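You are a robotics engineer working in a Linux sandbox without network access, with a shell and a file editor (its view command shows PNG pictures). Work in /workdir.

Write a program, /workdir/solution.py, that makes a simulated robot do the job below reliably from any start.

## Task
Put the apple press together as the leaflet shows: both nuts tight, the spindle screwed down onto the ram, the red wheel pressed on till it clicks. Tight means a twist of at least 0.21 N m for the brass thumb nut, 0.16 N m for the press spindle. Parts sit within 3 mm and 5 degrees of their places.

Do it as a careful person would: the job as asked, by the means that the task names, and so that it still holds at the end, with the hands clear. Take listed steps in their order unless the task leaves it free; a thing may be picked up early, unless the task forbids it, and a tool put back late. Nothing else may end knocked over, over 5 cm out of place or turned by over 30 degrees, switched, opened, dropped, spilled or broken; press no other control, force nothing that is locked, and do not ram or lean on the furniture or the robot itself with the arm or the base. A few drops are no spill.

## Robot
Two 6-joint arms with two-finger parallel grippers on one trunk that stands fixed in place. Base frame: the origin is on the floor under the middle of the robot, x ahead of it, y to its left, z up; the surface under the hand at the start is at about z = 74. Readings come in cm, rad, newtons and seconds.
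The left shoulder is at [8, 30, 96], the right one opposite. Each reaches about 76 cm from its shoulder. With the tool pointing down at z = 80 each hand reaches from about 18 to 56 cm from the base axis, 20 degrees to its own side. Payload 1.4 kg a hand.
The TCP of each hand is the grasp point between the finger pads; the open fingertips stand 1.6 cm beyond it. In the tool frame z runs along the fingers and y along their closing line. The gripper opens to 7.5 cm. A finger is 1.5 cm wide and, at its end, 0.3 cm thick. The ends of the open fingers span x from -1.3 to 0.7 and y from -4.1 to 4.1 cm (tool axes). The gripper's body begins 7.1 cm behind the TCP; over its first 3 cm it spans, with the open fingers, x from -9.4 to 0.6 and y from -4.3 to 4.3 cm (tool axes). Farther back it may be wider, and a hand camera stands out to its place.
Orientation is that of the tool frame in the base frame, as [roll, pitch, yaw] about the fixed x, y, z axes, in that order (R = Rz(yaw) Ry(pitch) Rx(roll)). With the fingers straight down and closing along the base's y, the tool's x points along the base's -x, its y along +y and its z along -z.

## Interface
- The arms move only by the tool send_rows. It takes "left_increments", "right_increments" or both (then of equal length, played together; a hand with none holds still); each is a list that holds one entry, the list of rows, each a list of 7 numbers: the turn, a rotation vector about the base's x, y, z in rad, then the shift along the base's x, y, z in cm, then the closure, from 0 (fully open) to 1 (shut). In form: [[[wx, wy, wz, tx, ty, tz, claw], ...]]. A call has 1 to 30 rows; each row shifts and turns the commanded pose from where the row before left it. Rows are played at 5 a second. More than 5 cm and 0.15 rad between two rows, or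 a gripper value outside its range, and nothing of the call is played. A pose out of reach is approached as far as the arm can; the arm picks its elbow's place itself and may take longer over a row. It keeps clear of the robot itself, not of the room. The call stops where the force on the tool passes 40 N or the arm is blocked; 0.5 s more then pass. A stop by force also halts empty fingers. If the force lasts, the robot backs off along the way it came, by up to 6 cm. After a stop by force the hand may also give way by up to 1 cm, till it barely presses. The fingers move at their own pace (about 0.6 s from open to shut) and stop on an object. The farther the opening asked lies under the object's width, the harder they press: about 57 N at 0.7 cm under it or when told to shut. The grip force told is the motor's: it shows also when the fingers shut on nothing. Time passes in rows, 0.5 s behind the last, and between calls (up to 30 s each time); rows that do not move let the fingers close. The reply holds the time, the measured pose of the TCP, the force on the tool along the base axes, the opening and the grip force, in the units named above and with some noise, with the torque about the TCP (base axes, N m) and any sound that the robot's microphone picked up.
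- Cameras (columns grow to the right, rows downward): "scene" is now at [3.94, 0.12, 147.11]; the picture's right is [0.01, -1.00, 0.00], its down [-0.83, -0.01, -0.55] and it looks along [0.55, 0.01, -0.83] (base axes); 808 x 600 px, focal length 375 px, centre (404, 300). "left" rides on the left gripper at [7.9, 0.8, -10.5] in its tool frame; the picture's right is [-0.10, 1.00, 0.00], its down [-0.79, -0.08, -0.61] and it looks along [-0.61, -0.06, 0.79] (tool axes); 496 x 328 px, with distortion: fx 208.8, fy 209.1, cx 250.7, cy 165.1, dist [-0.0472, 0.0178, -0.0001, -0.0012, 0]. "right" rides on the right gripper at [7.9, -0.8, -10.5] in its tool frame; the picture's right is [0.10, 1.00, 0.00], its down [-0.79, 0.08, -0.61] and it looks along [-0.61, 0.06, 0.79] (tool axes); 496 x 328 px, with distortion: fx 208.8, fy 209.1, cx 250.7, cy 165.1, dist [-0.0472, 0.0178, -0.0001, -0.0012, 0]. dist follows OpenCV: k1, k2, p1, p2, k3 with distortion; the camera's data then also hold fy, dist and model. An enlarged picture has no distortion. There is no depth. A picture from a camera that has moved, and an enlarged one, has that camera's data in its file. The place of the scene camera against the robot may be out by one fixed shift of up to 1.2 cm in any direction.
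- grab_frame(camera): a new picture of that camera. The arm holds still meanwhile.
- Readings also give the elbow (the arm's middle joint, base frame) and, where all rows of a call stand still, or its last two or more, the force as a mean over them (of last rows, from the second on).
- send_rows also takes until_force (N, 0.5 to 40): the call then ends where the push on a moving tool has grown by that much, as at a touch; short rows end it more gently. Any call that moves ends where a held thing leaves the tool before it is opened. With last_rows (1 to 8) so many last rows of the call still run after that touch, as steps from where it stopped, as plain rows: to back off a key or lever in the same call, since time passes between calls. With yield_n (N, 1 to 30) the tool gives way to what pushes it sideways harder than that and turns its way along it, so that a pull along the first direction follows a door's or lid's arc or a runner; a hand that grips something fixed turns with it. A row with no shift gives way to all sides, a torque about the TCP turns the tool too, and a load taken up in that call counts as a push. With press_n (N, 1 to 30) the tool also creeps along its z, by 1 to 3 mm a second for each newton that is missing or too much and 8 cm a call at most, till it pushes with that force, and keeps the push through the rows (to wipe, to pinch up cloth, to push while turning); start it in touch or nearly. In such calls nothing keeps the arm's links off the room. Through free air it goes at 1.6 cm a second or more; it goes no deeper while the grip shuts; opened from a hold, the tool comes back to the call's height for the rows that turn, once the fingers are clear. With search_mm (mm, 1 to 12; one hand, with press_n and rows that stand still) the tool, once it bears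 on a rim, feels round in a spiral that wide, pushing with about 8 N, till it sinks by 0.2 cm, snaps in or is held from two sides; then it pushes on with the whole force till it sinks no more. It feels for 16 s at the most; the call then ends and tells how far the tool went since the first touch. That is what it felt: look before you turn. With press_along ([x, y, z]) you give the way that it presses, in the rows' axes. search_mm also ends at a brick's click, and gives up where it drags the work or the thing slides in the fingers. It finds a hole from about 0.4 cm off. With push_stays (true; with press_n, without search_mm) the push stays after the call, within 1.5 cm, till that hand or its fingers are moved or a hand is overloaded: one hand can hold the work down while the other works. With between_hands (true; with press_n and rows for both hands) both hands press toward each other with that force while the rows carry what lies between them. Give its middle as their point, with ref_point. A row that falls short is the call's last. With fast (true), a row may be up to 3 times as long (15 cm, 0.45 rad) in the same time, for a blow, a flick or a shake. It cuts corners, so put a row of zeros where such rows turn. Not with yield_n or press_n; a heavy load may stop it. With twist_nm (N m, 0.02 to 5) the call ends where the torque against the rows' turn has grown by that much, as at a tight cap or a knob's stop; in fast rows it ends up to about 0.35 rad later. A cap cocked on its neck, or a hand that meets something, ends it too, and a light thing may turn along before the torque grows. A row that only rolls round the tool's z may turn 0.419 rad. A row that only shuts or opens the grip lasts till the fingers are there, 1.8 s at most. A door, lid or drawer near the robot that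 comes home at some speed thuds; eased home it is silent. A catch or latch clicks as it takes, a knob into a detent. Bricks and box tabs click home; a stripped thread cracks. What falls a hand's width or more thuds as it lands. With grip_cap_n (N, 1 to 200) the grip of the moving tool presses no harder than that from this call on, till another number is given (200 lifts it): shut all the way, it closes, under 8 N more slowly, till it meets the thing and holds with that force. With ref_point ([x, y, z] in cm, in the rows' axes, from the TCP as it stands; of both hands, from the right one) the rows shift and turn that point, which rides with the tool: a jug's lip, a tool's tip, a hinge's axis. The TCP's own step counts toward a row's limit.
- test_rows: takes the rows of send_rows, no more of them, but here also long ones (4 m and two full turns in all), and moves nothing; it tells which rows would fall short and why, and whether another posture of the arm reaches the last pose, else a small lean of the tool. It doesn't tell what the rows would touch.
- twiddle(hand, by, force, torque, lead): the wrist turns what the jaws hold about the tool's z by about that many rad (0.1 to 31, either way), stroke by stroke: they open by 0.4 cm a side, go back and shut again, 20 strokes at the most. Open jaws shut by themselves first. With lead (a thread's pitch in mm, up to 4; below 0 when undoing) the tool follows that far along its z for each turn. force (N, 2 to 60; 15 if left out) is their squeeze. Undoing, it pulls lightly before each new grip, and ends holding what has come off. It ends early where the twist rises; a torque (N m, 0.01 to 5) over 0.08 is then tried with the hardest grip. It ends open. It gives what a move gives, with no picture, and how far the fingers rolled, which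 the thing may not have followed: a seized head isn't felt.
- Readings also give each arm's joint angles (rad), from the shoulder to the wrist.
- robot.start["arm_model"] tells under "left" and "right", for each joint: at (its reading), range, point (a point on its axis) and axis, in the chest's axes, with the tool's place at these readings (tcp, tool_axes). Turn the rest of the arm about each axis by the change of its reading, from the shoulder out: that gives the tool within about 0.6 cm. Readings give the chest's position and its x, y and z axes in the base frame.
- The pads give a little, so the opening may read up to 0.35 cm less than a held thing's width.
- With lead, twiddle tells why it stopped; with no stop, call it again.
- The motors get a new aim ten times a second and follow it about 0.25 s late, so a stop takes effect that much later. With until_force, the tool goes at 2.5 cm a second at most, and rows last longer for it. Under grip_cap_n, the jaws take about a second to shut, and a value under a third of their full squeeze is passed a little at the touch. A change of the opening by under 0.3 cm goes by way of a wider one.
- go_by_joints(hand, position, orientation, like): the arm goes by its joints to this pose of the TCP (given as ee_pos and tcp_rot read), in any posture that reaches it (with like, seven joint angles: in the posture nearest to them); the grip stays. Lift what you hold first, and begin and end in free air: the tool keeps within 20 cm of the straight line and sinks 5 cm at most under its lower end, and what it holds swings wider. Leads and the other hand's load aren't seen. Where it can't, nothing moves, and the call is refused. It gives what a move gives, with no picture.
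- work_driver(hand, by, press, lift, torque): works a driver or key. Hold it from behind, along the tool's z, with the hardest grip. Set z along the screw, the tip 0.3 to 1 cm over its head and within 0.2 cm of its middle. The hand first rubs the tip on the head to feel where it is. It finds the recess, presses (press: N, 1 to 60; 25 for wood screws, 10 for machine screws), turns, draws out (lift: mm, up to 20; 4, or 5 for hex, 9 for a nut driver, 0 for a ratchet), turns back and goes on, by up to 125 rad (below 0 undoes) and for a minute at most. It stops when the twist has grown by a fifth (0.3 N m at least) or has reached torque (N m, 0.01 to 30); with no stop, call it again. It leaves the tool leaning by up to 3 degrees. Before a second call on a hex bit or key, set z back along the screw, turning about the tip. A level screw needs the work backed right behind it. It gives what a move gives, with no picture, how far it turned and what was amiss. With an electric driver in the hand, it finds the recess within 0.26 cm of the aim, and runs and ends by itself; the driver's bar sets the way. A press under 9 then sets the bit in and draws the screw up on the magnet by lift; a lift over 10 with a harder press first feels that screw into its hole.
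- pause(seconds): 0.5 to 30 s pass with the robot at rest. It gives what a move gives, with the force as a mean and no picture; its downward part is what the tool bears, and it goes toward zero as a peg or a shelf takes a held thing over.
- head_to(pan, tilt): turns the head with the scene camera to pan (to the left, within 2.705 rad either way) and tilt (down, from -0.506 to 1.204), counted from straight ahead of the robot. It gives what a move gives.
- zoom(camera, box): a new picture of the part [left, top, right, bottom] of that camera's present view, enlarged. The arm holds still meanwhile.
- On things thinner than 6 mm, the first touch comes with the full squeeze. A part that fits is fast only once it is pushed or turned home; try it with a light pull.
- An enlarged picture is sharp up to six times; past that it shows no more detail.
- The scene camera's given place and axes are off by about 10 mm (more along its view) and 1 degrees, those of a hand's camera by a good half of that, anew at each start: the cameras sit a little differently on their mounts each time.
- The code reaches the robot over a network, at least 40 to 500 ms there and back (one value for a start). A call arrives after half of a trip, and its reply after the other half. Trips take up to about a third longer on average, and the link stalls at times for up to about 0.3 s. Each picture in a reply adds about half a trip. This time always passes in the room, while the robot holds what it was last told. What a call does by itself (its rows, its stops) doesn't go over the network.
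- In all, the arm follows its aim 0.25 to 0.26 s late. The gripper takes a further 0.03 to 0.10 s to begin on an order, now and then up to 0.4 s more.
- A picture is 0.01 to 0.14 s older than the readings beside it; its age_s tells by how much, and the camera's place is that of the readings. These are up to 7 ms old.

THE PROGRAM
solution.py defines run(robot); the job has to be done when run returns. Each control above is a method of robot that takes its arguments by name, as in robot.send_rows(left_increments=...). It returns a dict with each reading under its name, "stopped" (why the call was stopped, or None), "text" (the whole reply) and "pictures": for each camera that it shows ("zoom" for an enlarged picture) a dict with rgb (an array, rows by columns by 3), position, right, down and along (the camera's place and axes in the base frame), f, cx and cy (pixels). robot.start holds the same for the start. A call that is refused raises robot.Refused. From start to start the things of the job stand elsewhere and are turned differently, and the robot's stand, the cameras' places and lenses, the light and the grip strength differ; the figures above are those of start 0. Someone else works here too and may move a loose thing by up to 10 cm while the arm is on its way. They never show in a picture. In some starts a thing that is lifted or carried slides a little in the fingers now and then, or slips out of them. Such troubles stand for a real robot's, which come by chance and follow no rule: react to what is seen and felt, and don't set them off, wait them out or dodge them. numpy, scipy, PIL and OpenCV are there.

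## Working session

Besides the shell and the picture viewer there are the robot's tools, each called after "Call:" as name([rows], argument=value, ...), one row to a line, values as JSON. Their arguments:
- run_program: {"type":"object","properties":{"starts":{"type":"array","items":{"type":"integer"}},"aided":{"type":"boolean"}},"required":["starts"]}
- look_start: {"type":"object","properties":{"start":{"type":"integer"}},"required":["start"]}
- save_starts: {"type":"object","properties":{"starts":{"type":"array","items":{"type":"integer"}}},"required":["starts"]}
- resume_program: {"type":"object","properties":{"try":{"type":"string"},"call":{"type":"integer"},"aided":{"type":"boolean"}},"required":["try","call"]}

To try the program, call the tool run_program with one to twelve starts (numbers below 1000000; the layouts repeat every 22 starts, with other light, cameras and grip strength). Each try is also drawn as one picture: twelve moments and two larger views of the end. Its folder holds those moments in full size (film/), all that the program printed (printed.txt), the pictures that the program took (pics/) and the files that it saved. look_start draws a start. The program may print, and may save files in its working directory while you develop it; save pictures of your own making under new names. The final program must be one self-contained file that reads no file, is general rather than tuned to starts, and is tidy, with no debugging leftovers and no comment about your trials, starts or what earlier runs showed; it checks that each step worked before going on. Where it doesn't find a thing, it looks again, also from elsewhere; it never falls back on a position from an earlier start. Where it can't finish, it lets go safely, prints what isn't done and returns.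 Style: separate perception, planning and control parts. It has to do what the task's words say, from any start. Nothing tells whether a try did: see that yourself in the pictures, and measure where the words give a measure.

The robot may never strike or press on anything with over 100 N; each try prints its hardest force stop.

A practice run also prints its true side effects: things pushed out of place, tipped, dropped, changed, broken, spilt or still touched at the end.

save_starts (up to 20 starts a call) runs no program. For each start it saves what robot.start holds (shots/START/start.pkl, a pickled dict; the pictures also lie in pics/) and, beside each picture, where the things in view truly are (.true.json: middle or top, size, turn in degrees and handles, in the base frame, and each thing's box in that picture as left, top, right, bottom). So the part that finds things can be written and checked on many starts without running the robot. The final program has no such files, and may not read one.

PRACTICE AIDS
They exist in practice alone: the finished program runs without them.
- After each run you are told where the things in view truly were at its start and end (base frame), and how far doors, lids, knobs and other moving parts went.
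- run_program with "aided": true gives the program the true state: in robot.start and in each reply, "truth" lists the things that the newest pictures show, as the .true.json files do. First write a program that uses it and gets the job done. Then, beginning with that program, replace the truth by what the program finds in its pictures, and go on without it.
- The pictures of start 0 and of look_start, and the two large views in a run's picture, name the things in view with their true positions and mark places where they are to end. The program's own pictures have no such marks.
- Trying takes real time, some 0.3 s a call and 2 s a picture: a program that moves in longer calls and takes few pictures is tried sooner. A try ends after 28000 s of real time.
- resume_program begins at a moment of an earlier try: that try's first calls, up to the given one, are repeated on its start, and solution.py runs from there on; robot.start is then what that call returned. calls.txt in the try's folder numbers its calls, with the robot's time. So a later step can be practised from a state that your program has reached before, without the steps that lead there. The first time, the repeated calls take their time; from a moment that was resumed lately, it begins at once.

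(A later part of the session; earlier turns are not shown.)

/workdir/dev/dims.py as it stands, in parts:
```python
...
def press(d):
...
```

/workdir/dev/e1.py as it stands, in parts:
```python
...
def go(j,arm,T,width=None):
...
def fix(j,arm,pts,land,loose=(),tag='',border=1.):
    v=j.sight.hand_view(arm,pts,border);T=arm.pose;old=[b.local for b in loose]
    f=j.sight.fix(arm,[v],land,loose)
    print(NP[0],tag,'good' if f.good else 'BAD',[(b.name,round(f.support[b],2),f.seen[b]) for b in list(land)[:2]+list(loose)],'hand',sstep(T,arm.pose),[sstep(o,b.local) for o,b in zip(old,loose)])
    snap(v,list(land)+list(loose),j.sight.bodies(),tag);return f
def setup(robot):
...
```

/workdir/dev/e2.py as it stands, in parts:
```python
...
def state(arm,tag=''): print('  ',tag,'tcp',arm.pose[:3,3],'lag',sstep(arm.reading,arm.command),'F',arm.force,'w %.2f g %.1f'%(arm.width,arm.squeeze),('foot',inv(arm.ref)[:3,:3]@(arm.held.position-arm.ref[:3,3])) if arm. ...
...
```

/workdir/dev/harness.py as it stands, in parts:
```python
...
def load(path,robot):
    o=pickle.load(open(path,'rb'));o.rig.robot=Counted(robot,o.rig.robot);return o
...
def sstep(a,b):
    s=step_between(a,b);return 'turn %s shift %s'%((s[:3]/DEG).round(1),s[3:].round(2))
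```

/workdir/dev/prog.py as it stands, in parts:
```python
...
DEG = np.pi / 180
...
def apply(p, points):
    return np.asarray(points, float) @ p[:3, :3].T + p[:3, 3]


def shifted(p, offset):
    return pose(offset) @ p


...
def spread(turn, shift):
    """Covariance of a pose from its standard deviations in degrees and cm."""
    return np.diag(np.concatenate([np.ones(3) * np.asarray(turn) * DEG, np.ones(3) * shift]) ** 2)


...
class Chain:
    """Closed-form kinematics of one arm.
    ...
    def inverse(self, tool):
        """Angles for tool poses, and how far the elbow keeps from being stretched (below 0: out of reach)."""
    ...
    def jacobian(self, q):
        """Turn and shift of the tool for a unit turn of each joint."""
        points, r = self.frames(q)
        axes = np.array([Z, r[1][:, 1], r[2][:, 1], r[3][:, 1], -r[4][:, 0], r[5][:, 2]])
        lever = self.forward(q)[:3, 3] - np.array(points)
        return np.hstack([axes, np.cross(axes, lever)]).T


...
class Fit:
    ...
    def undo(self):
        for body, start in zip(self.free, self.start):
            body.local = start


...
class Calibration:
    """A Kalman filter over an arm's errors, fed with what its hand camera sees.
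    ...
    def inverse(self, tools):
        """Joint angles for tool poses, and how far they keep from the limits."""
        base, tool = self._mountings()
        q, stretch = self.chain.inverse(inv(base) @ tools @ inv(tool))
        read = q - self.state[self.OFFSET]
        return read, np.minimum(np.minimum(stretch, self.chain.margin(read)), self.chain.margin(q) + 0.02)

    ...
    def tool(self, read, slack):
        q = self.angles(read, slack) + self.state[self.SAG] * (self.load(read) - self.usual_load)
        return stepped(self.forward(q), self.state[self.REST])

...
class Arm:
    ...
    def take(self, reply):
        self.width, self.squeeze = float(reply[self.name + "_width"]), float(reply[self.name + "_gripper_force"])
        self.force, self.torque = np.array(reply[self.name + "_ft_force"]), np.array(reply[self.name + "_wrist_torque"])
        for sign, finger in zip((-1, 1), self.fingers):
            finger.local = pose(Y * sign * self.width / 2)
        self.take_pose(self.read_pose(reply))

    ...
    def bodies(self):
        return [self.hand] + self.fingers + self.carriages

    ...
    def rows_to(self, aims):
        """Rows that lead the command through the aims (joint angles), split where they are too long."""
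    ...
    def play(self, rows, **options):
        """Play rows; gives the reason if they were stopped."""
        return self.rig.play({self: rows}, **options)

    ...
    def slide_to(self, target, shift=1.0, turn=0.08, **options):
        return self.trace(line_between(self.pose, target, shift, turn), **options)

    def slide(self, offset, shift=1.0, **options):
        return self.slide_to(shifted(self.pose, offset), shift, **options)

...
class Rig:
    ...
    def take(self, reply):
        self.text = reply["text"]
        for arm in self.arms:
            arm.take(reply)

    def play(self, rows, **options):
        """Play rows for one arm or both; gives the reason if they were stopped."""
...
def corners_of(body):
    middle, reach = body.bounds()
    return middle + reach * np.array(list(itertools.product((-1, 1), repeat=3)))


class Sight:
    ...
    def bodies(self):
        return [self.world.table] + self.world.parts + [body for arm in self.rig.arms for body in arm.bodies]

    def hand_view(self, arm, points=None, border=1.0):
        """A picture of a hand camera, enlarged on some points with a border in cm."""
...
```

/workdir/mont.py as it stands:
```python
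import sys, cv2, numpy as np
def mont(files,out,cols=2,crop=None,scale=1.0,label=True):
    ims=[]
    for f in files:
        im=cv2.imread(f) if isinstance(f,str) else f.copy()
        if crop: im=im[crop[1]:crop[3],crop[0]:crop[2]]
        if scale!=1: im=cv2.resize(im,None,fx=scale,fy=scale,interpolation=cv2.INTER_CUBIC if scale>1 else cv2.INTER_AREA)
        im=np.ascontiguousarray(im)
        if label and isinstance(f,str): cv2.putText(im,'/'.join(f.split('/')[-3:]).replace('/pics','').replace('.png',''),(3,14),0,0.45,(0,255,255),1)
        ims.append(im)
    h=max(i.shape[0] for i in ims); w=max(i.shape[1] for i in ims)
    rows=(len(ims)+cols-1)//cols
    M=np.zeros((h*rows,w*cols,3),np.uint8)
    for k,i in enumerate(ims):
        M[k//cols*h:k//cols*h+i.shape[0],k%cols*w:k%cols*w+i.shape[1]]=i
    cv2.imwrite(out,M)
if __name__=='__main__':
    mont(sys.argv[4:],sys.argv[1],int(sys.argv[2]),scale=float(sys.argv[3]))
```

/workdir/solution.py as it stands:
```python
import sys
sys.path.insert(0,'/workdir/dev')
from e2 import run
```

View /workdir/v/a.png

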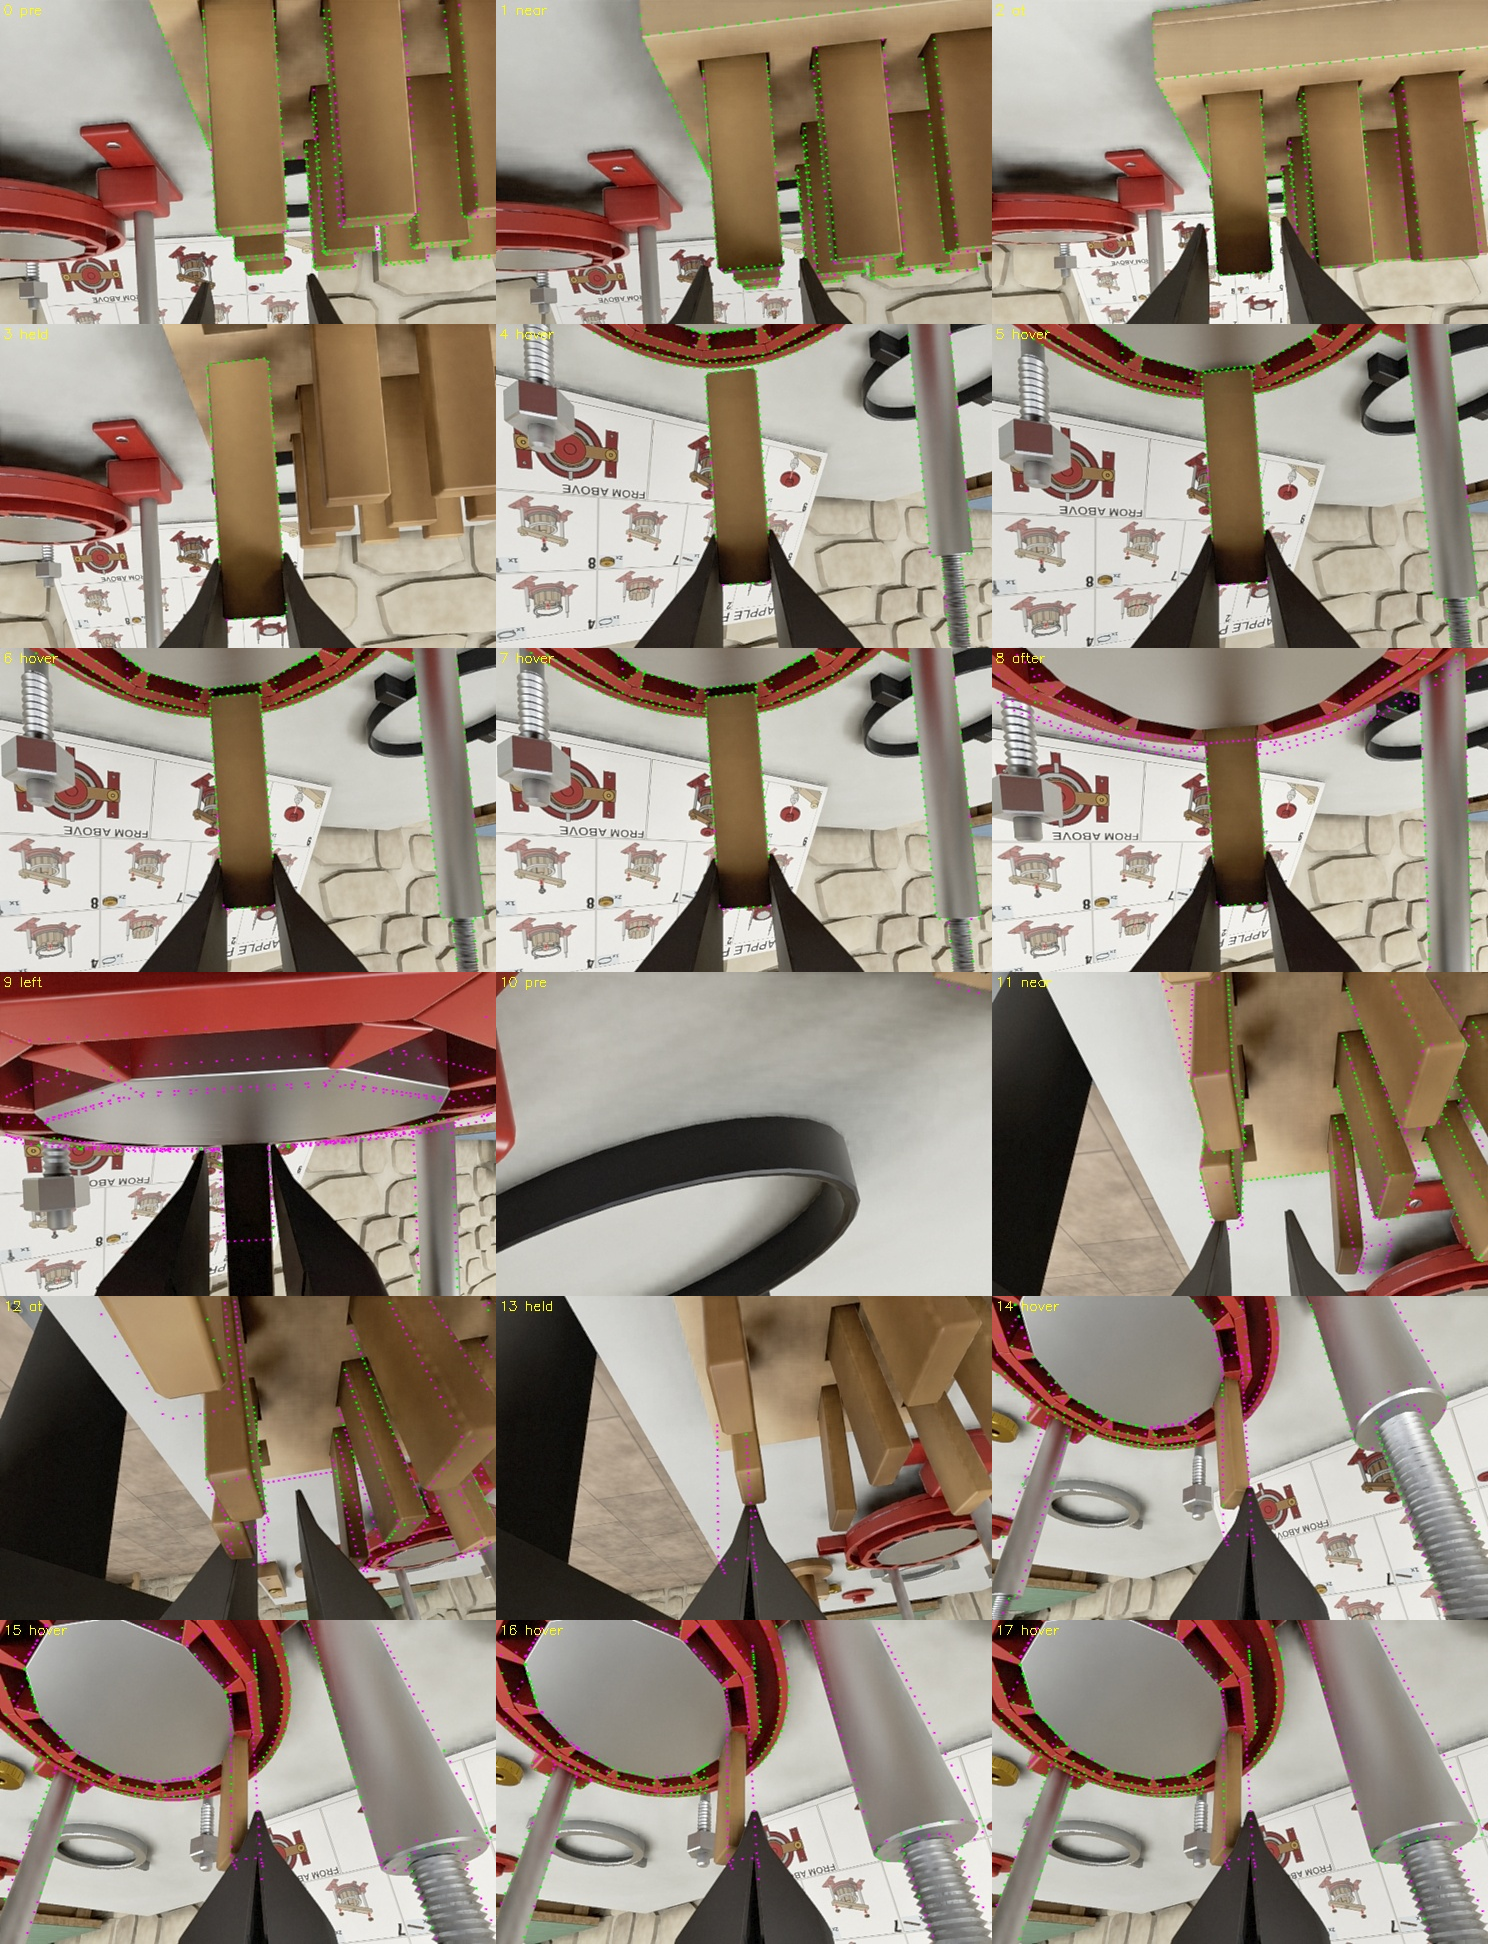

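```bash
cd /workdir && cat > dev/t15.py <<'E'
from harness import *
s0=pickle.load(open('/workdir/shots/0/start.pkl','rb'))
Q=[p for p in pickle.load(open('/workdir/dev/photos1.pkl','rb')) if p['tag']=='cal']+pickle.load(open('/workdir/runs/007_start0/rec.pkl','rb'))[::3]
for side in('left','right'):
    ch=Chain(s0['arm_model'][side],np.array([0,0,96.]));cal=Calibration(ch)
    E=[];T=[];L=[]
    for p in Q:
        if p['side']!=side: continue
        q=ch.inverse(p['T'])[0];E.append(ch.inverse(p['cmd'])[0]-q);J=ch.jacobian(q);T.append(J.T@np.r_[p['M'],np.array(p['F'])/100]);L.append(cal.load(q))
    E,T,L=map(np.array,(E,T,L))
    for k in range(6):
        A=np.c_[E[:,k],np.ones(len(E)),L[:,k]];x=np.linalg.lstsq(A,T[:,k],rcond=None)[0]
        print(side,k,x,'res %.2f'%np.std(T[:,k]-A@x),'sdT %.2f'%T[:,k].std(),'|e| deg',np.percentile(E[:,k],[5,25,50,75,95])/DEG)
E
cd dev; python3 t15.py
```

```text
left 0 [-51.27  -0.02   0.  ] res 0.35 sdT 0.41 |e| deg [-0.37 -0.19  0.02  0.22  0.35]
left 1 [ 7.34 -0.49  0.06] res 0.55 sdT 0.57 |e| deg [-0.91 -0.58 -0.22  0.48  0.83]
left 2 [-92.89  -2.39   0.35] res 0.90 sdT 1.24 |e| deg [-0.87 -0.47 -0.07  0.36  0.74]
left 3 [34.49  0.28 -0.38] res 0.86 sdT 0.91 |e| deg [-0.87 -0.48 -0.07  0.19  0.6 ]
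left 4 [-4.31  0.01 -0.25] res 0.16 sdT 0.16 |e| deg [-0.66 -0.41  0.04  0.31  0.5 ]
left 5 [-6.53  0.02 -0.  ] res 0.12 sdT 0.13 |e| deg [-0.72 -0.34 -0.03  0.4   0.53]
right 0 [-7.96  0.01  0.  ] res 0.53 sdT 0.53 |e| deg [-0.34 -0.19 -0.02  0.19  0.33]
right 1 [21.35 -0.45  0.07] res 0.53 sdT 0.63 |e| deg [-0.93 -0.62  0.11  0.49  0.71]
right 2 [-95.03   1.77  -0.24] res 0.87 sdT 1.29 |e| deg [-0.6  -0.24  0.16  0.69  1.04]
right 3 [68.85  0.13  0.26] res 0.89 sdT 1.03 |e| deg [-0.95 -0.51 -0.12  0.15  0.37]
right 4 [-3.04  0.    0.04] res 0.14 sdT 0.15 |e| deg [-0.86 -0.48  0.17  0.56  0.76]
right 5 [-13.26  -0.     0.  ] res 0.16 sdT 0.20 |e| deg [-0.63 -0.42  0.18  0.48  0.58]
```

```bash
cd /workdir && cat > dev/e3.py <<'E'
from e2 import *
def run(robot):
    j=load('/workdir/runs/008_start0/setup.pkl',robot);W=j.world;pr=W.one('press');out=[]
    for arm,T in ((j.rig.left,tool((51,1,82.2),-35,30)),(j.rig.left,tool((52,0,82.2),-10,40,0)),(j.rig.right,tool((50,-1,82.2),20,20))):
        go(j,arm,shifted(T,Z*2),0);fix(j,arm,corners_of(pr),[pr],tag='a');arm.slide_to(T,.5);arm.play([[0]*6+[1]]*2)
        for dz in [.25]*6+[.5]*6+[-.5]*9:
            s=arm.play([[0,0,0,0,0,-dz,1]]+[[0]*6+[1]]*2);r=j.rig.robot.last
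            v=j.sight.hand_view(arm,corners_of(pr));arm.hand.cov=spread(1,.3);f=Fit([v],[pr],j.sight.bodies(),[arm.hand]);true=arm.pose;f.undo()
            tip=apply(true,[(.7,0,1.5),(-.49,0,1.5)])[:,2].min()-80
            F=np.array(r[arm.name+'_mean force']);e=arm.chain.inverse(arm.command)[0]-arm.read
            out.append(dict(side=arm.name,q=arm.read,e=e,F=F,M=arm.torque,true=true,est=arm.pose))
            print('dz %.2f tip %.2f'%(dz,tip),'e',e/DEG,'F',F,'M',arm.torque,'true-est',(arm.calibration.inverse(true)[0]-arm.calibration.inverse(arm.pose)[0])/DEG,s or '')
        arm.slide(Z*3)
        p=arm.reading;t0=j.rig.robot.last['time_s']
        r=j.rig.robot.go_by_joints(hand=arm.name,position=[float(x) for x in p[:3,3]],orientation=[float(x) for x in Rotation.from_matrix(p[:3,:3]).as_euler('xyz')]);arm.command=p;j.rig.take(r)
        print('gbj',r['time_s']-t0,sstep(p,arm.reading),r['text'][:100].split('left_ee')[0],r['text'].split('head pan')[1])
        arm.slide(Z*3);state(arm);arm.slide(Z*-3);state(arm)
        go(j,arm,[arm.side*1.3,0,1.3,1.2,0,0])
    pickle.dump(out,open('press.pkl','wb'))
E
sed -i 's/from e2/from e3/' solution.py
```

```text
(no output)
```

Call:
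resume_program(try="008_start0", call=32)

```text
start 0: the program ran to its end; ended at 266 s after 159 calls; force stops 0; side effects: none; picture: runs/011_start0/film.png
truly, at the start (base frame, cm): oak stave middle [34.3, 33.3, 79.6], turned -90.0 degrees; oak stave middle [34.3, 29.1, 79.6], turned -90.0 degrees; oak stave middle [34.3, 24.9, 79.6], turned -90.0 degrees; oak stave middle [34.3, 20.7, 79.6], turned -90.0 degrees; oak stave middle [39.5, 33.3, 79.6], turned -90.0 degrees; oak stave middle [39.5, 29.1, 79.6], turned -90.0 degrees; oak stave middle [39.5, 24.9, 79.6], turned -90.0 degrees; oak stave middle [39.5, 20.7, 79.6], turned -90.0 degrees; oak stave middle [44.7, 33.3, 79.6], turned -90.0 degrees; oak stave middle [44.7, 29.1, 79.6], turned -90.0 degrees; oak stave middle [44.7, 24.9, 79.6], turned -90.0 degrees; oak stave middle [44.7, 20.7, 79.6], turned -90.0 degrees; black hoop middle [58.7, 24.9, 74.8], turned 89.0 degrees; flanged hoop middle [63.2, -29.2, 74.8], turned 173.0 degrees; pressing ram middle [40.4, -19.7, 78.9], turned 99.0 degrees; cross beam middle [30.8, -25.8, 75.6], turned -90.0 degrees
truly, at the end (base frame, cm): oak stave middle [34.3, 33.3, 79.6], turned -90.0 degrees; oak stave middle [34.3, 29.1, 79.6], turned -90.0 degrees; oak stave middle [34.3, 24.9, 79.6], turned -90.0 degrees; oak stave middle [34.3, 20.7, 79.6], turned -90.0 degrees; oak stave middle [39.5, 33.3, 79.6], turned -90.0 degrees; oak stave middle [39.5, 29.1, 79.6], turned -90.0 degrees; oak stave middle [39.5, 24.9, 79.6], turned -90.0 degrees; oak stave middle [39.5, 20.7, 79.6], turned -90.0 degrees; oak stave middle [44.7, 33.3, 79.6], turned -90.0 degrees; oak stave middle [44.7, 29.1, 79.6], turned -90.0 degrees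; oak stave middle [44.7, 24.9, 79.6], turned -90.0 degrees; oak stave middle [44.7, 20.7, 79.6], turned -90.0 degrees; black hoop middle [58.7, 24.9, 74.8], turned 89.0 degrees; flanged hoop middle [63.2, -29.2, 74.8], turned 173.0 degrees; pressing ram middle [40.4, -19.7, 78.9], turned 99.0 degrees; cross beam middle [30.8, -25.8, 75.6], turned -90.0 degrees
1] F [3.6  3.35 9.39] M [-0.12  0.14 -0.02] true-est [ 0.03 -0.01 -0.12  0.22 -0.03  0.07] 
dz 0.50 tip 0.10 e [-0.04  2.59  1.84 -3.35 -0.41  0.12] F [ 0.68  1.76 10.81] M [-0.11  0.15 -0.03] true-est [ 0.04 -0.03 -0.19  0.3  -0.03  0.06] 
dz 0.50 tip 0.10 e [-0.05  2.98  2.2  -4.09 -0.41  0.11] F [ 2.09  2.31 12.36] M [-0.21  0.21 -0.05] true-est [ 0.03 -0.08 -0.18  0.34 -0.03  0.05] 
dz 0.50 tip 0.10 e [-0.02  3.38  2.55 -4.81 -0.51  0.1 ] F [ 2.11  2.63 14.47] M [-0.2   0.23 -0.07] true-est [ 0.07 -0.19 -0.04  0.28 -0.14  0.05] 
dz 0.50 tip 0.10 e [-0.04  4.04  2.37 -5.13 -0.47  0.14] F [-2.13 -0.55 14.87] M [-0.16  0.15 -0.03] true-est [ 0.06 -0.24 -0.05  0.3  -0.11  0.09] 
dz 0.50 tip 0.10 e [-0.04  4.67  2.33 -5.58 -0.55  0.17] F [ 0.02  0.61 16.75] M [-0.23  0.24 -0.03] true-est [ 0.07 -0.22 -0.09  0.35 -0.21  0.1 ] 
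dz -0.50 tip 0.10 e [-0.03  4.23  2.05 -4.85 -0.55  0.18] F [-3.39 -1.32 13.76] M [-0.17  0.17 -0.05] true-est [ 0.08 -0.21 -0.03  0.26 -0.2   0.11] 
dz -0.50 tip 0.10 e [-0.    3.84  1.6  -4.01 -0.56  0.2 ] F [-3.72 -1.78 12.17] M [-0.15  0.16 -0.07] true-est [ 0.09 -0.15 -0.16  0.32 -0.19  0.13] 
dz -0.50 tip 0.10 e [-0.01  3.43  1.25 -3.26 -0.56  0.19] F [-5.1  -2.22  9.79] M [-0.08  0.09 -0.05] true-est [ 0.09 -0.1  -0.18  0.29 -0.19  0.11] 
dz -0.50 tip 0.10 e [ 0.    3.01  0.93 -2.51 -0.57  0.21] F [-5.04 -2.65  8.37] M [-0.09  0.07  0.  ] true-est [ 0.1  -0.08 -0.15  0.25 -0.2   0.14] 
dz -0.50 tip 0.10 e [-0.    2.65  0.53 -1.75 -0.56  0.2 ] F [-6.13 -3.22  5.97] M [-0.04  0.02 -0.03] true-est [ 0.09  0.02 -0.25  0.3  -0.18  0.12] 
dz -0.50 tip 0.10 e [-0.    2.27  0.13 -0.98 -0.56  0.2 ] F [-7.18 -4.05  4.85] M [-0.06 -0.06 -0.02] true-est [ 0.09  0.03 -0.2   0.23 -0.17  0.12] 
dz -0.50 tip 0.10 e [-0.01  1.94 -0.33 -0.19 -0.56  0.19] F [-7.71 -4.58  2.94] M [ 0.01 -0.03 -0.02] true-est [ 0.08  0.09 -0.31  0.2  -0.16  0.12] 
dz -0.50 tip 0.10 e [ 0.    1.57 -0.75  0.55 -0.58  0.2 ] F [-6.35 -3.82  1.04] M [-0.01 -0.05 -0.04] true-est [ 0.09  0.22 -0.51  0.45 -0.19  0.11] 
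dz -0.50 tip 0.10 e [-0.01  1.01 -0.7   0.51 -0.53  0.17] F [-7.1  -4.63  0.13] M [ 0.04 -0.03  0.03] true-est [ 0.06  0.22 -0.42  0.37 -0.12  0.09] 
gbj 1.0 turn [0. 0. 0.] shift [-0.02  0.04 -0.02] time_s: 254.5
 , tilt: [0.014, 0.986]
    tcp [49.72 -1.49 87.18] lag turn [ 0.7 -1.  -0. ] shift [0.34 0.06 1.3 ] F [ 1.   1.1 -2.3] w 0.00 g 39.4 
    tcp [49.63 -1.52 84.08] lag turn [-0.4  0.6 -0.1] shift [-0.12 -0.16 -0.88] F [-4.1 -2.6  1.5] w 0.00 g 39.6
```

```bash
cd /workdir && head -16 runs/011_start0/printed.txt | cut -c1-200; cat > dev/t16.py <<'E'
from harness import *
s0=pickle.load(open('/workdir/shots/0/start.pkl','rb'))
O=pickle.load(open('/workdir/runs/011_start0/press.pkl','rb'))
for b in range(3):
    P=O[21*b+5:21*b+21];ch=Chain(s0['arm_model'][P[0]['side']],np.array([0,0,96.]))
    E=np.array([p['e'] for p in P]);T=np.array([ch.jacobian(p['q']).T@np.r_[p['M'],p['F']/100] for p in P])
    print(b,P[0]['q'],[round(float(apply(p['true'],[(.7,0,1.5),(-.49,0,1.5)])[:,2].min()-80),2) for p in P[::3]])
    for k in (1,2,3):
        x=np.polyfit(E[:,k],T[:,k],1);print('  joint',k,'K',x,'range',np.ptp(E[:,k])/DEG,'res',np.std(T[:,k]-np.polyval(x,E[:,k])))
E
cd dev; python3 t16.py
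```

```text
0 a good [('press', 0.94, 567)] hand turn [0.1 0.  0. ] shift [ 0.04  0.03 -0.12] []
dz 0.25 tip 0.26 e [-0.23  1.01  0.12 -0.17  0.53 -0.31] F [ 1.07 -0.39  2.52] M [0.02 0.07 0.01] true-est [ 0.01  0.09 -0.25  0.29  0.17  0.05] 
dz 0.25 tip 0.12 e [-0.24  1.11  0.24 -0.33  0.53 -0.32] F [0.7  0.06 3.04] M [0.02 0.09 0.  ] true-est [-0.01  0.07 -0.16  0.19  0.19  0.02] 
dz 0.25 tip 0.09 e [-0.23  1.3   0.37 -0.66  0.53 -0.31] F [0.03 0.48 4.16] M [ 0.08  0.14 -0.04] true-est [-0.01  0.03 -0.14  0.19  0.21  0.02] 
dz 0.25 tip 0.09 e [-0.23  1.52  0.54 -1.05  0.53 -0.31] F [-0.24  0.42  5.09] M [ 0.05  0.16 -0.06] true-est [-0.01 -0.   -0.12  0.19  0.22  0.01] 
dz 0.25 tip 0.09 e [-0.22  1.74  0.72 -1.45  0.52 -0.3 ] F [-0.15  0.14  6.4 ] M [ 0.1   0.17 -0.04] true-est [-0.   -0.03 -0.12  0.22  0.21  0.02] 
dz 0.25 tip 0.10 e [-0.22  1.96  0.88 -1.83  0.52 -0.3 ] F [0.04 0.38 7.08] M [ 0.09  0.19 -0.02] true-est [-0.   -0.07 -0.08  0.19  0.21  0.02] 
dz 0.50 tip 0.09 e [-0.21  2.43  1.2  -2.61  0.51 -0.29] F [-0.05  0.44  9.4 ] M [0.11 0.2  0.  ] true-est [ 0.01 -0.12 -0.06  0.21  0.21  0.04] 
dz 0.50 tip 0.09 e [-0.16  2.89  1.48 -3.36  0.37 -0.25] F [-0.44  0.57 11.62] M [ 0.18  0.23 -0.02] true-est [ 0.06 -0.2  -0.02  0.21  0.07  0.07] 
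dz 0.50 tip 0.09 e [-0.19  3.36  1.74 -4.09  0.39 -0.28] F [-0.83  1.25 12.81] M [ 0.21  0.27 -0.02] true-est [ 0.04 -0.27 -0.02  0.26  0.1   0.05] 
dz 0.50 tip 0.09 e [-0.18  3.85  1.98 -4.81  0.39 -0.27] F [-1.76  1.82 15.3 ] M [0.23 0.3  0.04] true-est [ 0.05 -0.36  0.03  0.26  0.1   0.06] 
dz 0.50 tip 0.09 e [-0.08  4.42  2.04 -5.33  0.19 -0.23] F [-1.74  1.8  16.55] M [ 0.23  0.38 -0.05] true-est [ 0.08 -0.39 -0.03  0.41  0.06  0.08] 
dz 0.50 tip 0.09 e [-0.08  5.04  2.02 -5.81  0.19 -0.23] F [-3.3   2.39 19.05] M [0.24 0.35 0.02] true-est [ 0.07 -0.44 -0.05  0.48  0.08  0.09] 
dz -0.50 tip 0.09 e [-0.1   4.53  1.8  -5.08  0.2  -0.25] F [-2.68  2.11 16.02] M [ 0.22  0.39 -0.06] true-est [ 0.05 -0.38 -0.06  0.42  0.09  0.07] 
dz -0.50 tip 0.09 e [-0.1   4.    1.6  -4.36  0.2  -0.25] F [-2.29  2.11 13.82] M [ 0.19  0.32 -0.01] true-est [ 0.05 -0.34 -0.04  0.37  0.09  0.08] 
dz -0.50 tip 0.09 e [-0.12  3.54  1.35 -3.65  0.21 -0.27] F [-3.02  2.71 11.6 ] M [ 0.12  0.19 -0.05] true-est [ 0.04 -0.27 -0.01  0.25  0.12  0.05] 
0 [-0.59  0.79  1.41  0.36 -0.02  0.  ] [0.1, 0.09, 0.09, 0.09, 0.09, 0.1]
  joint 1 K [-125.46    1.88] range 4.125898713314205 res 0.6741643103668974
  joint 2 K [-120.68    0.08] range 2.737023237878066 res 0.23889419916886723
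  joint 3 K [13.03  0.56] range 6.844947835508841 res 0.29216919797294966
1 [-0.65  0.76  1.52  0.16  0.3  -0.41] [0.1, 0.09, 0.09, 0.09, 0.09, 0.1]
  joint 1 K [-106.11    0.83] range 4.75723462697849 res 0.668035609319546
  joint 2 K [-154.74    1.01] range 1.9628660521287715 res 0.4830305135714257
  joint 3 K [10.02  0.5 ] range 6.792823424492682 res 0.37275669391847127
2 [ 0.6   0.93  1.12  0.71 -0.09  0.29] [0.1, 0.1, 0.1, 0.1, 0.1, 0.1]
  joint 1 K [-131.08    2.41] range 3.665679764312074 res 1.6427037688032367
  joint 2 K [-126.32    0.8 ] range 3.2946113536624138 res 0.7993099533143635
  joint 3 K [23.77  1.42] range 6.127277658959809 res 0.9365576600965675
```

```bash
cd /workdir && cat > dev/t17.py <<'E'
from harness import *
s0=pickle.load(open('/workdir/shots/0/start.pkl','rb'));ch=Chain(s0['arm_model']['left'],np.array([0,0,96.]))
R=[p for p in pickle.load(open('/workdir/runs/007_start0/rec.pkl','rb')) if p['tag'] in('ramp','jump','hold','0')]
q=np.array([ch.inverse(p['T'])[0] for p in R]);c=np.array([ch.inverse(p['cmd'])[0] for p in R]);e=(c-q)[1:]/DEG;d=np.diff(q,axis=0)/DEG
for j in range(6):
    m=np.abs(d[:,j])>(.12 if j==1 else .2);o=[k for k in range(6) if k!=j]
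    A=np.c_[np.sign(d[m,j]),np.ones(m.sum()),e[m][:,o]];x=np.linalg.lstsq(A,e[m,j],rcond=None)[0]
    A0=A[:,:2];x0=np.linalg.lstsq(A0,e[m,j],rcond=None)[0]
    print(j,m.sum(),x,'res %.2f'%np.std(e[m,j]-A@x),'plain',x0,'%.2f'%np.std(e[m,j]-A0@x0))
J=ch.jacobian(q[0])*np.array([1,1,1,.01,.01,.01])[:,None]
for kr in (10,20,40):
    K=J.T@np.diag([kr]*3+[400]*3)@J;print(kr);print(K/np.diag(K)[:,None],np.diag(K))
E
cd dev; python3 t17.py
```

```text
0 27 [ 0.18  0.06  0.1  -0.04 -0.1  -0.13  0.08] res 0.13 plain [0.18 0.05] 0.15
1 15 [ 0.57 -0.09  0.8  -0.3   0.03  0.05 -0.08] res 0.29 plain [ 0.71 -0.06] 0.34
2 24 [ 0.34 -0.01  0.07 -0.04 -0.72 -0.4   0.7 ] res 0.26 plain [ 0.29 -0.01] 0.44
3 28 [ 0.28  0.02  0.03  0.16  0.   -0.02  0.14] res 0.16 plain [0.26 0.01] 0.21
4 33 [ 0.35 -0.02 -0.44  0.03  0.06  0.15 -0.13] res 0.11 plain [ 0.3  -0.05] 0.14
5 32 [ 0.37 -0.06  0.11  0.02 -0.   -0.08 -0.21] res 0.11 plain [ 0.33 -0.02] 0.13
10
[[ 1.   -0.   -0.   -0.    0.37  0.  ]
 [-0.    1.    0.81  0.32  0.   -0.  ]
 [-0.    0.88  1.    0.55  0.   -0.01]
 [-0.01  0.86  1.38  1.   -0.   -0.01]
 [ 1.76  0.02  0.01 -0.    1.    0.14]
 [ 0.01 -0.03 -0.05 -0.04  0.27  1.  ]] [99.44 92.1  85.09 33.87 21.06 10.77]
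20
[[ 1.   -0.   -0.   -0.    0.39 -0.07]
 [-0.    1.    0.83  0.38  0.   -0.01]
 [-0.    0.89  1.    0.6   0.   -0.01]
 [-0.01  0.89  1.29  1.   -0.   -0.02]
 [ 1.38  0.01  0.01 -0.    1.    0.09]
 [-0.39 -0.03 -0.04 -0.04  0.14  1.  ]] [109.44 102.1   95.09  43.87  31.06  20.77]
40
[[ 1.   -0.   -0.   -0.    0.42 -0.19]
 [-0.    1.    0.86  0.48  0.   -0.01]
 [-0.    0.91  1.    0.67  0.   -0.01]
 [-0.    0.93  1.2   1.   -0.   -0.02]
 [ 1.06  0.01  0.   -0.    1.    0.06]
 [-0.61 -0.03 -0.03 -0.03  0.07  1.  ]] [129.44 122.1  115.09  63.87  51.06  40.77]
```

```bash
cd /workdir && cat > dev/e3.py <<'E'
from e2 import *
def run(robot):
    j=load('/workdir/runs/008_start0/setup.pkl',robot);W=j.world;pr=W.one('press');out=[]
    arm=j.rig.left;T=tool((51,1,81.8),-35,30)
    go(j,arm,shifted(T,Z*2),0);fix(j,arm,corners_of(pr),[pr],tag='a');arm.slide_to(T,.5);arm.play([[0,0,0,0,0,-.5,1]]*5)
    q0=arm.chain.inverse(arm.command)[0]
    def rec(tag):
        r=j.rig.robot.last;F=np.array(r['left_mean force']);e=arm.chain.inverse(arm.command)[0]-arm.read
        print(tag,'q',(arm.read-q0)/DEG,'e',e/DEG,'F',F,'M',arm.torque,'tau',arm.chain.jacobian(arm.read).T@np.r_[arm.torque,F/100])
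    hold=[[0]*6+[1]]*5
    arm.play(hold);rec('base')
    for k,a in ((3,3),(2,1),(1,1.5),(0,.7),(4,2),(5,2)):
        for s in (1,0,-1,0):
            q=q0.copy();q[k]+=s*a*DEG;arm.play(arm.rows_to([q])+hold);rec('j%d %+.1f'%(k,s*a))
E
```

```text
(no output)
```

Call:
resume_program(try="008_start0", call=32)

```text
start 0: the program ran to its end; ended at 127 s after 30 calls; force stops 0; side effects: none; picture: runs/012_start0/film.png
truly, at the start (base frame, cm): oak stave middle [34.3, 33.3, 79.6], turned -90.0 degrees; oak stave middle [34.3, 29.1, 79.6], turned -90.0 degrees; oak stave middle [34.3, 24.9, 79.6], turned -90.0 degrees; oak stave middle [34.3, 20.7, 79.6], turned -90.0 degrees; oak stave middle [39.5, 33.3, 79.6], turned -90.0 degrees; oak stave middle [39.5, 29.1, 79.6], turned -90.0 degrees; oak stave middle [39.5, 24.9, 79.6], turned -90.0 degrees; oak stave middle [39.5, 20.7, 79.6], turned -90.0 degrees; oak stave middle [44.7, 33.3, 79.6], turned -90.0 degrees; oak stave middle [44.7, 29.1, 79.6], turned -90.0 degrees; oak stave middle [44.7, 24.9, 79.6], turned -90.0 degrees; oak stave middle [44.7, 20.7, 79.6], turned -90.0 degrees; black hoop middle [58.7, 24.9, 74.8], turned 89.0 degrees; flanged hoop middle [63.2, -29.2, 74.8], turned 173.0 degrees; pressing ram middle [40.4, -19.7, 78.9], turned 99.0 degrees; cross beam middle [30.8, -25.8, 75.6], turned -90.0 degrees
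truly, at the end (base frame, cm): oak stave middle [34.3, 29.1, 79.6], turned -90.0 degrees; oak stave middle [34.3, 24.9, 79.6], turned -90.0 degrees; oak stave middle [34.3, 20.7, 79.6], turned -90.0 degrees; oak stave middle [39.5, 29.1, 79.6], turned -90.0 degrees; oak stave middle [39.5, 24.9, 79.6], turned -90.0 degrees; oak stave middle [39.5, 20.7, 79.6], turned -90.0 degrees; oak stave middle [44.7, 24.9, 79.6], turned -90.0 degrees; oak stave middle [44.7, 20.7, 79.6], turned -90.0 degrees; black hoop middle [58.7, 24.9, 74.8], turned 89.0 degrees; flanged hoop middle [63.2, -29.2, 74.8], turned 173.0 degrees; pressing ram middle [40.4, -19.7, 78.9], turned 99.0 degrees; cross beam middle [30.8, -25.8, 75.6], turned -90.0 degrees; brass thumb nut middle [49.2, -19.0, 74.8], turned 92.0 degrees; brass thumb nut middle [47.9, -35.8, 74.8], turned -45.0 degrees; press spindle middle [63.2, -6.2, 79.1], turned -5.0 degrees; red wheel middle [55.5, -47.3, 75.3], turned 129.0 degrees
 [-4.65  4.24 10.82] M [ 0.07  0.2  -0.02] tau [ 0.46 -4.56 -1.37  0.54  0.08  0.02]
j1 -1.5 q [ 0.11 -3.55 -1.35  3.48  0.05  0.33] e [-0.11  2.05  1.35 -3.48 -0.05 -0.33] F [-0.33  0.82  8.25] M [0.11 0.21 0.01] tau [ 0.28 -3.94 -2.26 -0.41  0.05 -0.01]
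j1 +0.0 q [ 0.07 -3.47 -1.2   3.25  0.07  0.3 ] e [-0.07  3.47  1.2  -3.25 -0.07 -0.3 ] F [-0.94  0.97 12.59] M [ 0.23  0.26 -0.02] tau [ 0.13 -6.   -3.4  -0.6   0.05  0.04]
j0 +0.7 q [ 0.43 -3.51 -1.03  3.12 -0.06  0.31] e [ 0.27  3.51  1.03 -3.12  0.06 -0.31] F [-5.68  3.11 11.39] M [ 0.15  0.15 -0.02] tau [-0.33 -4.82 -1.49  0.53 -0.1   0.01]
j0 +0.0 q [ 0.06 -3.5  -1.11  3.19  0.06  0.14] e [-0.06  3.5   1.11 -3.19 -0.06 -0.14] F [-3.97  3.14 11.52] M [0.12 0.21 0.01] tau [ 0.21 -5.04 -1.95  0.24  0.03 -0.01]
j0 -0.7 q [-0.18 -3.49 -1.17  3.24  0.51  0.23] e [-0.52  3.49  1.17 -3.24 -0.51 -0.23] F [-5.76  5.17 10.63] M [ 0.08  0.14 -0.05] tau [ 0.5  -4.31 -0.9   0.83  0.12  0.08]
j0 +0.0 q [-0.03 -3.49 -1.16  3.24  0.53  0.21] e [ 0.03  3.49  1.16 -3.24 -0.53 -0.21] F [-4.86  3.91 11.04] M [ 0.14  0.13 -0.02] tau [ 0.26 -4.7  -1.47  0.49  0.1   0.06]
j4 +2.0 q [ 0.03 -3.46 -1.27  3.42  0.82  0.21] e [-0.03  3.46  1.27 -3.42  1.18 -0.21] F [-2.47  1.75 11.46] M [ 0.11  0.31 -0.08] tau [-0.04 -5.21 -2.5  -0.12 -0.1   0.02]
j4 +0.0 q [-0.02 -3.52 -1.06  3.16  0.61  0.17] e [ 0.02  3.52  1.06 -3.16 -0.61 -0.17] F [-7.19  5.03 11.12] M [0.1  0.05 0.02] tau [ 0.1  -4.48 -0.76  0.97  0.07  0.02]
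j4 -2.0 q [ 0.06 -3.49 -1.12  3.18 -0.15  0.19] e [-0.06  3.49  1.12 -3.18 -1.85 -0.19] F [-5.83  4.34 11.02] M [0.17 0.08 0.09] tau [ 0.26 -4.57 -1.15  0.7   0.15 -0.02]
j4 +0.0 q [ 0.02 -3.5  -1.09  3.17  0.13  0.2 ] e [-0.02  3.5   1.09 -3.17 -0.13 -0.2 ] F [-5.13  4.29 11.28] M [0.1  0.19 0.  ] tau [ 0.36 -4.73 -1.38  0.59  0.07  0.01]
j5 +2.0 q [ 0.03 -3.46 -1.2   3.24  0.07  1.3 ] e [-0.03  3.46  1.2  -3.24 -0.07  0.7 ] F [-4.49  3.15 11.14] M [0.1  0.25 0.05] tau [ 0.1  -4.77 -1.66  0.4  -0.02 -0.08]
j5 +0.0 q [-0.01 -3.45 -1.18  3.22  0.26  0.52] e [ 0.01  3.45  1.18 -3.22 -0.26 -0.52] F [-6.41  4.69 10.76] M [ 0.06  0.12 -0.07] tau [ 0.08 -4.37 -0.88  0.85 -0.02  0.06]
j5 -2.0 q [ 0.13 -3.5  -1.09  3.09  0.21 -0.84] e [-0.13  3.5   1.09 -3.09 -0.21 -1.16] F [-4.44  3.36 10.95] M [ 0.21  0.16 -0.03] tau [ 0.13 -4.68 -1.59  0.41  0.08  0.08]
j5 +0.0 q [ 0.08 -3.45 -1.21  3.23  0.26 -0.41] e [-0.08  3.45  1.21 -3.23 -0.26  0.41] F [-5.1   3.65 11.28] M [0.14 0.2  0.04] tau [ 0.13 -4.76 -1.48  0.54  0.03 -0.03]
```

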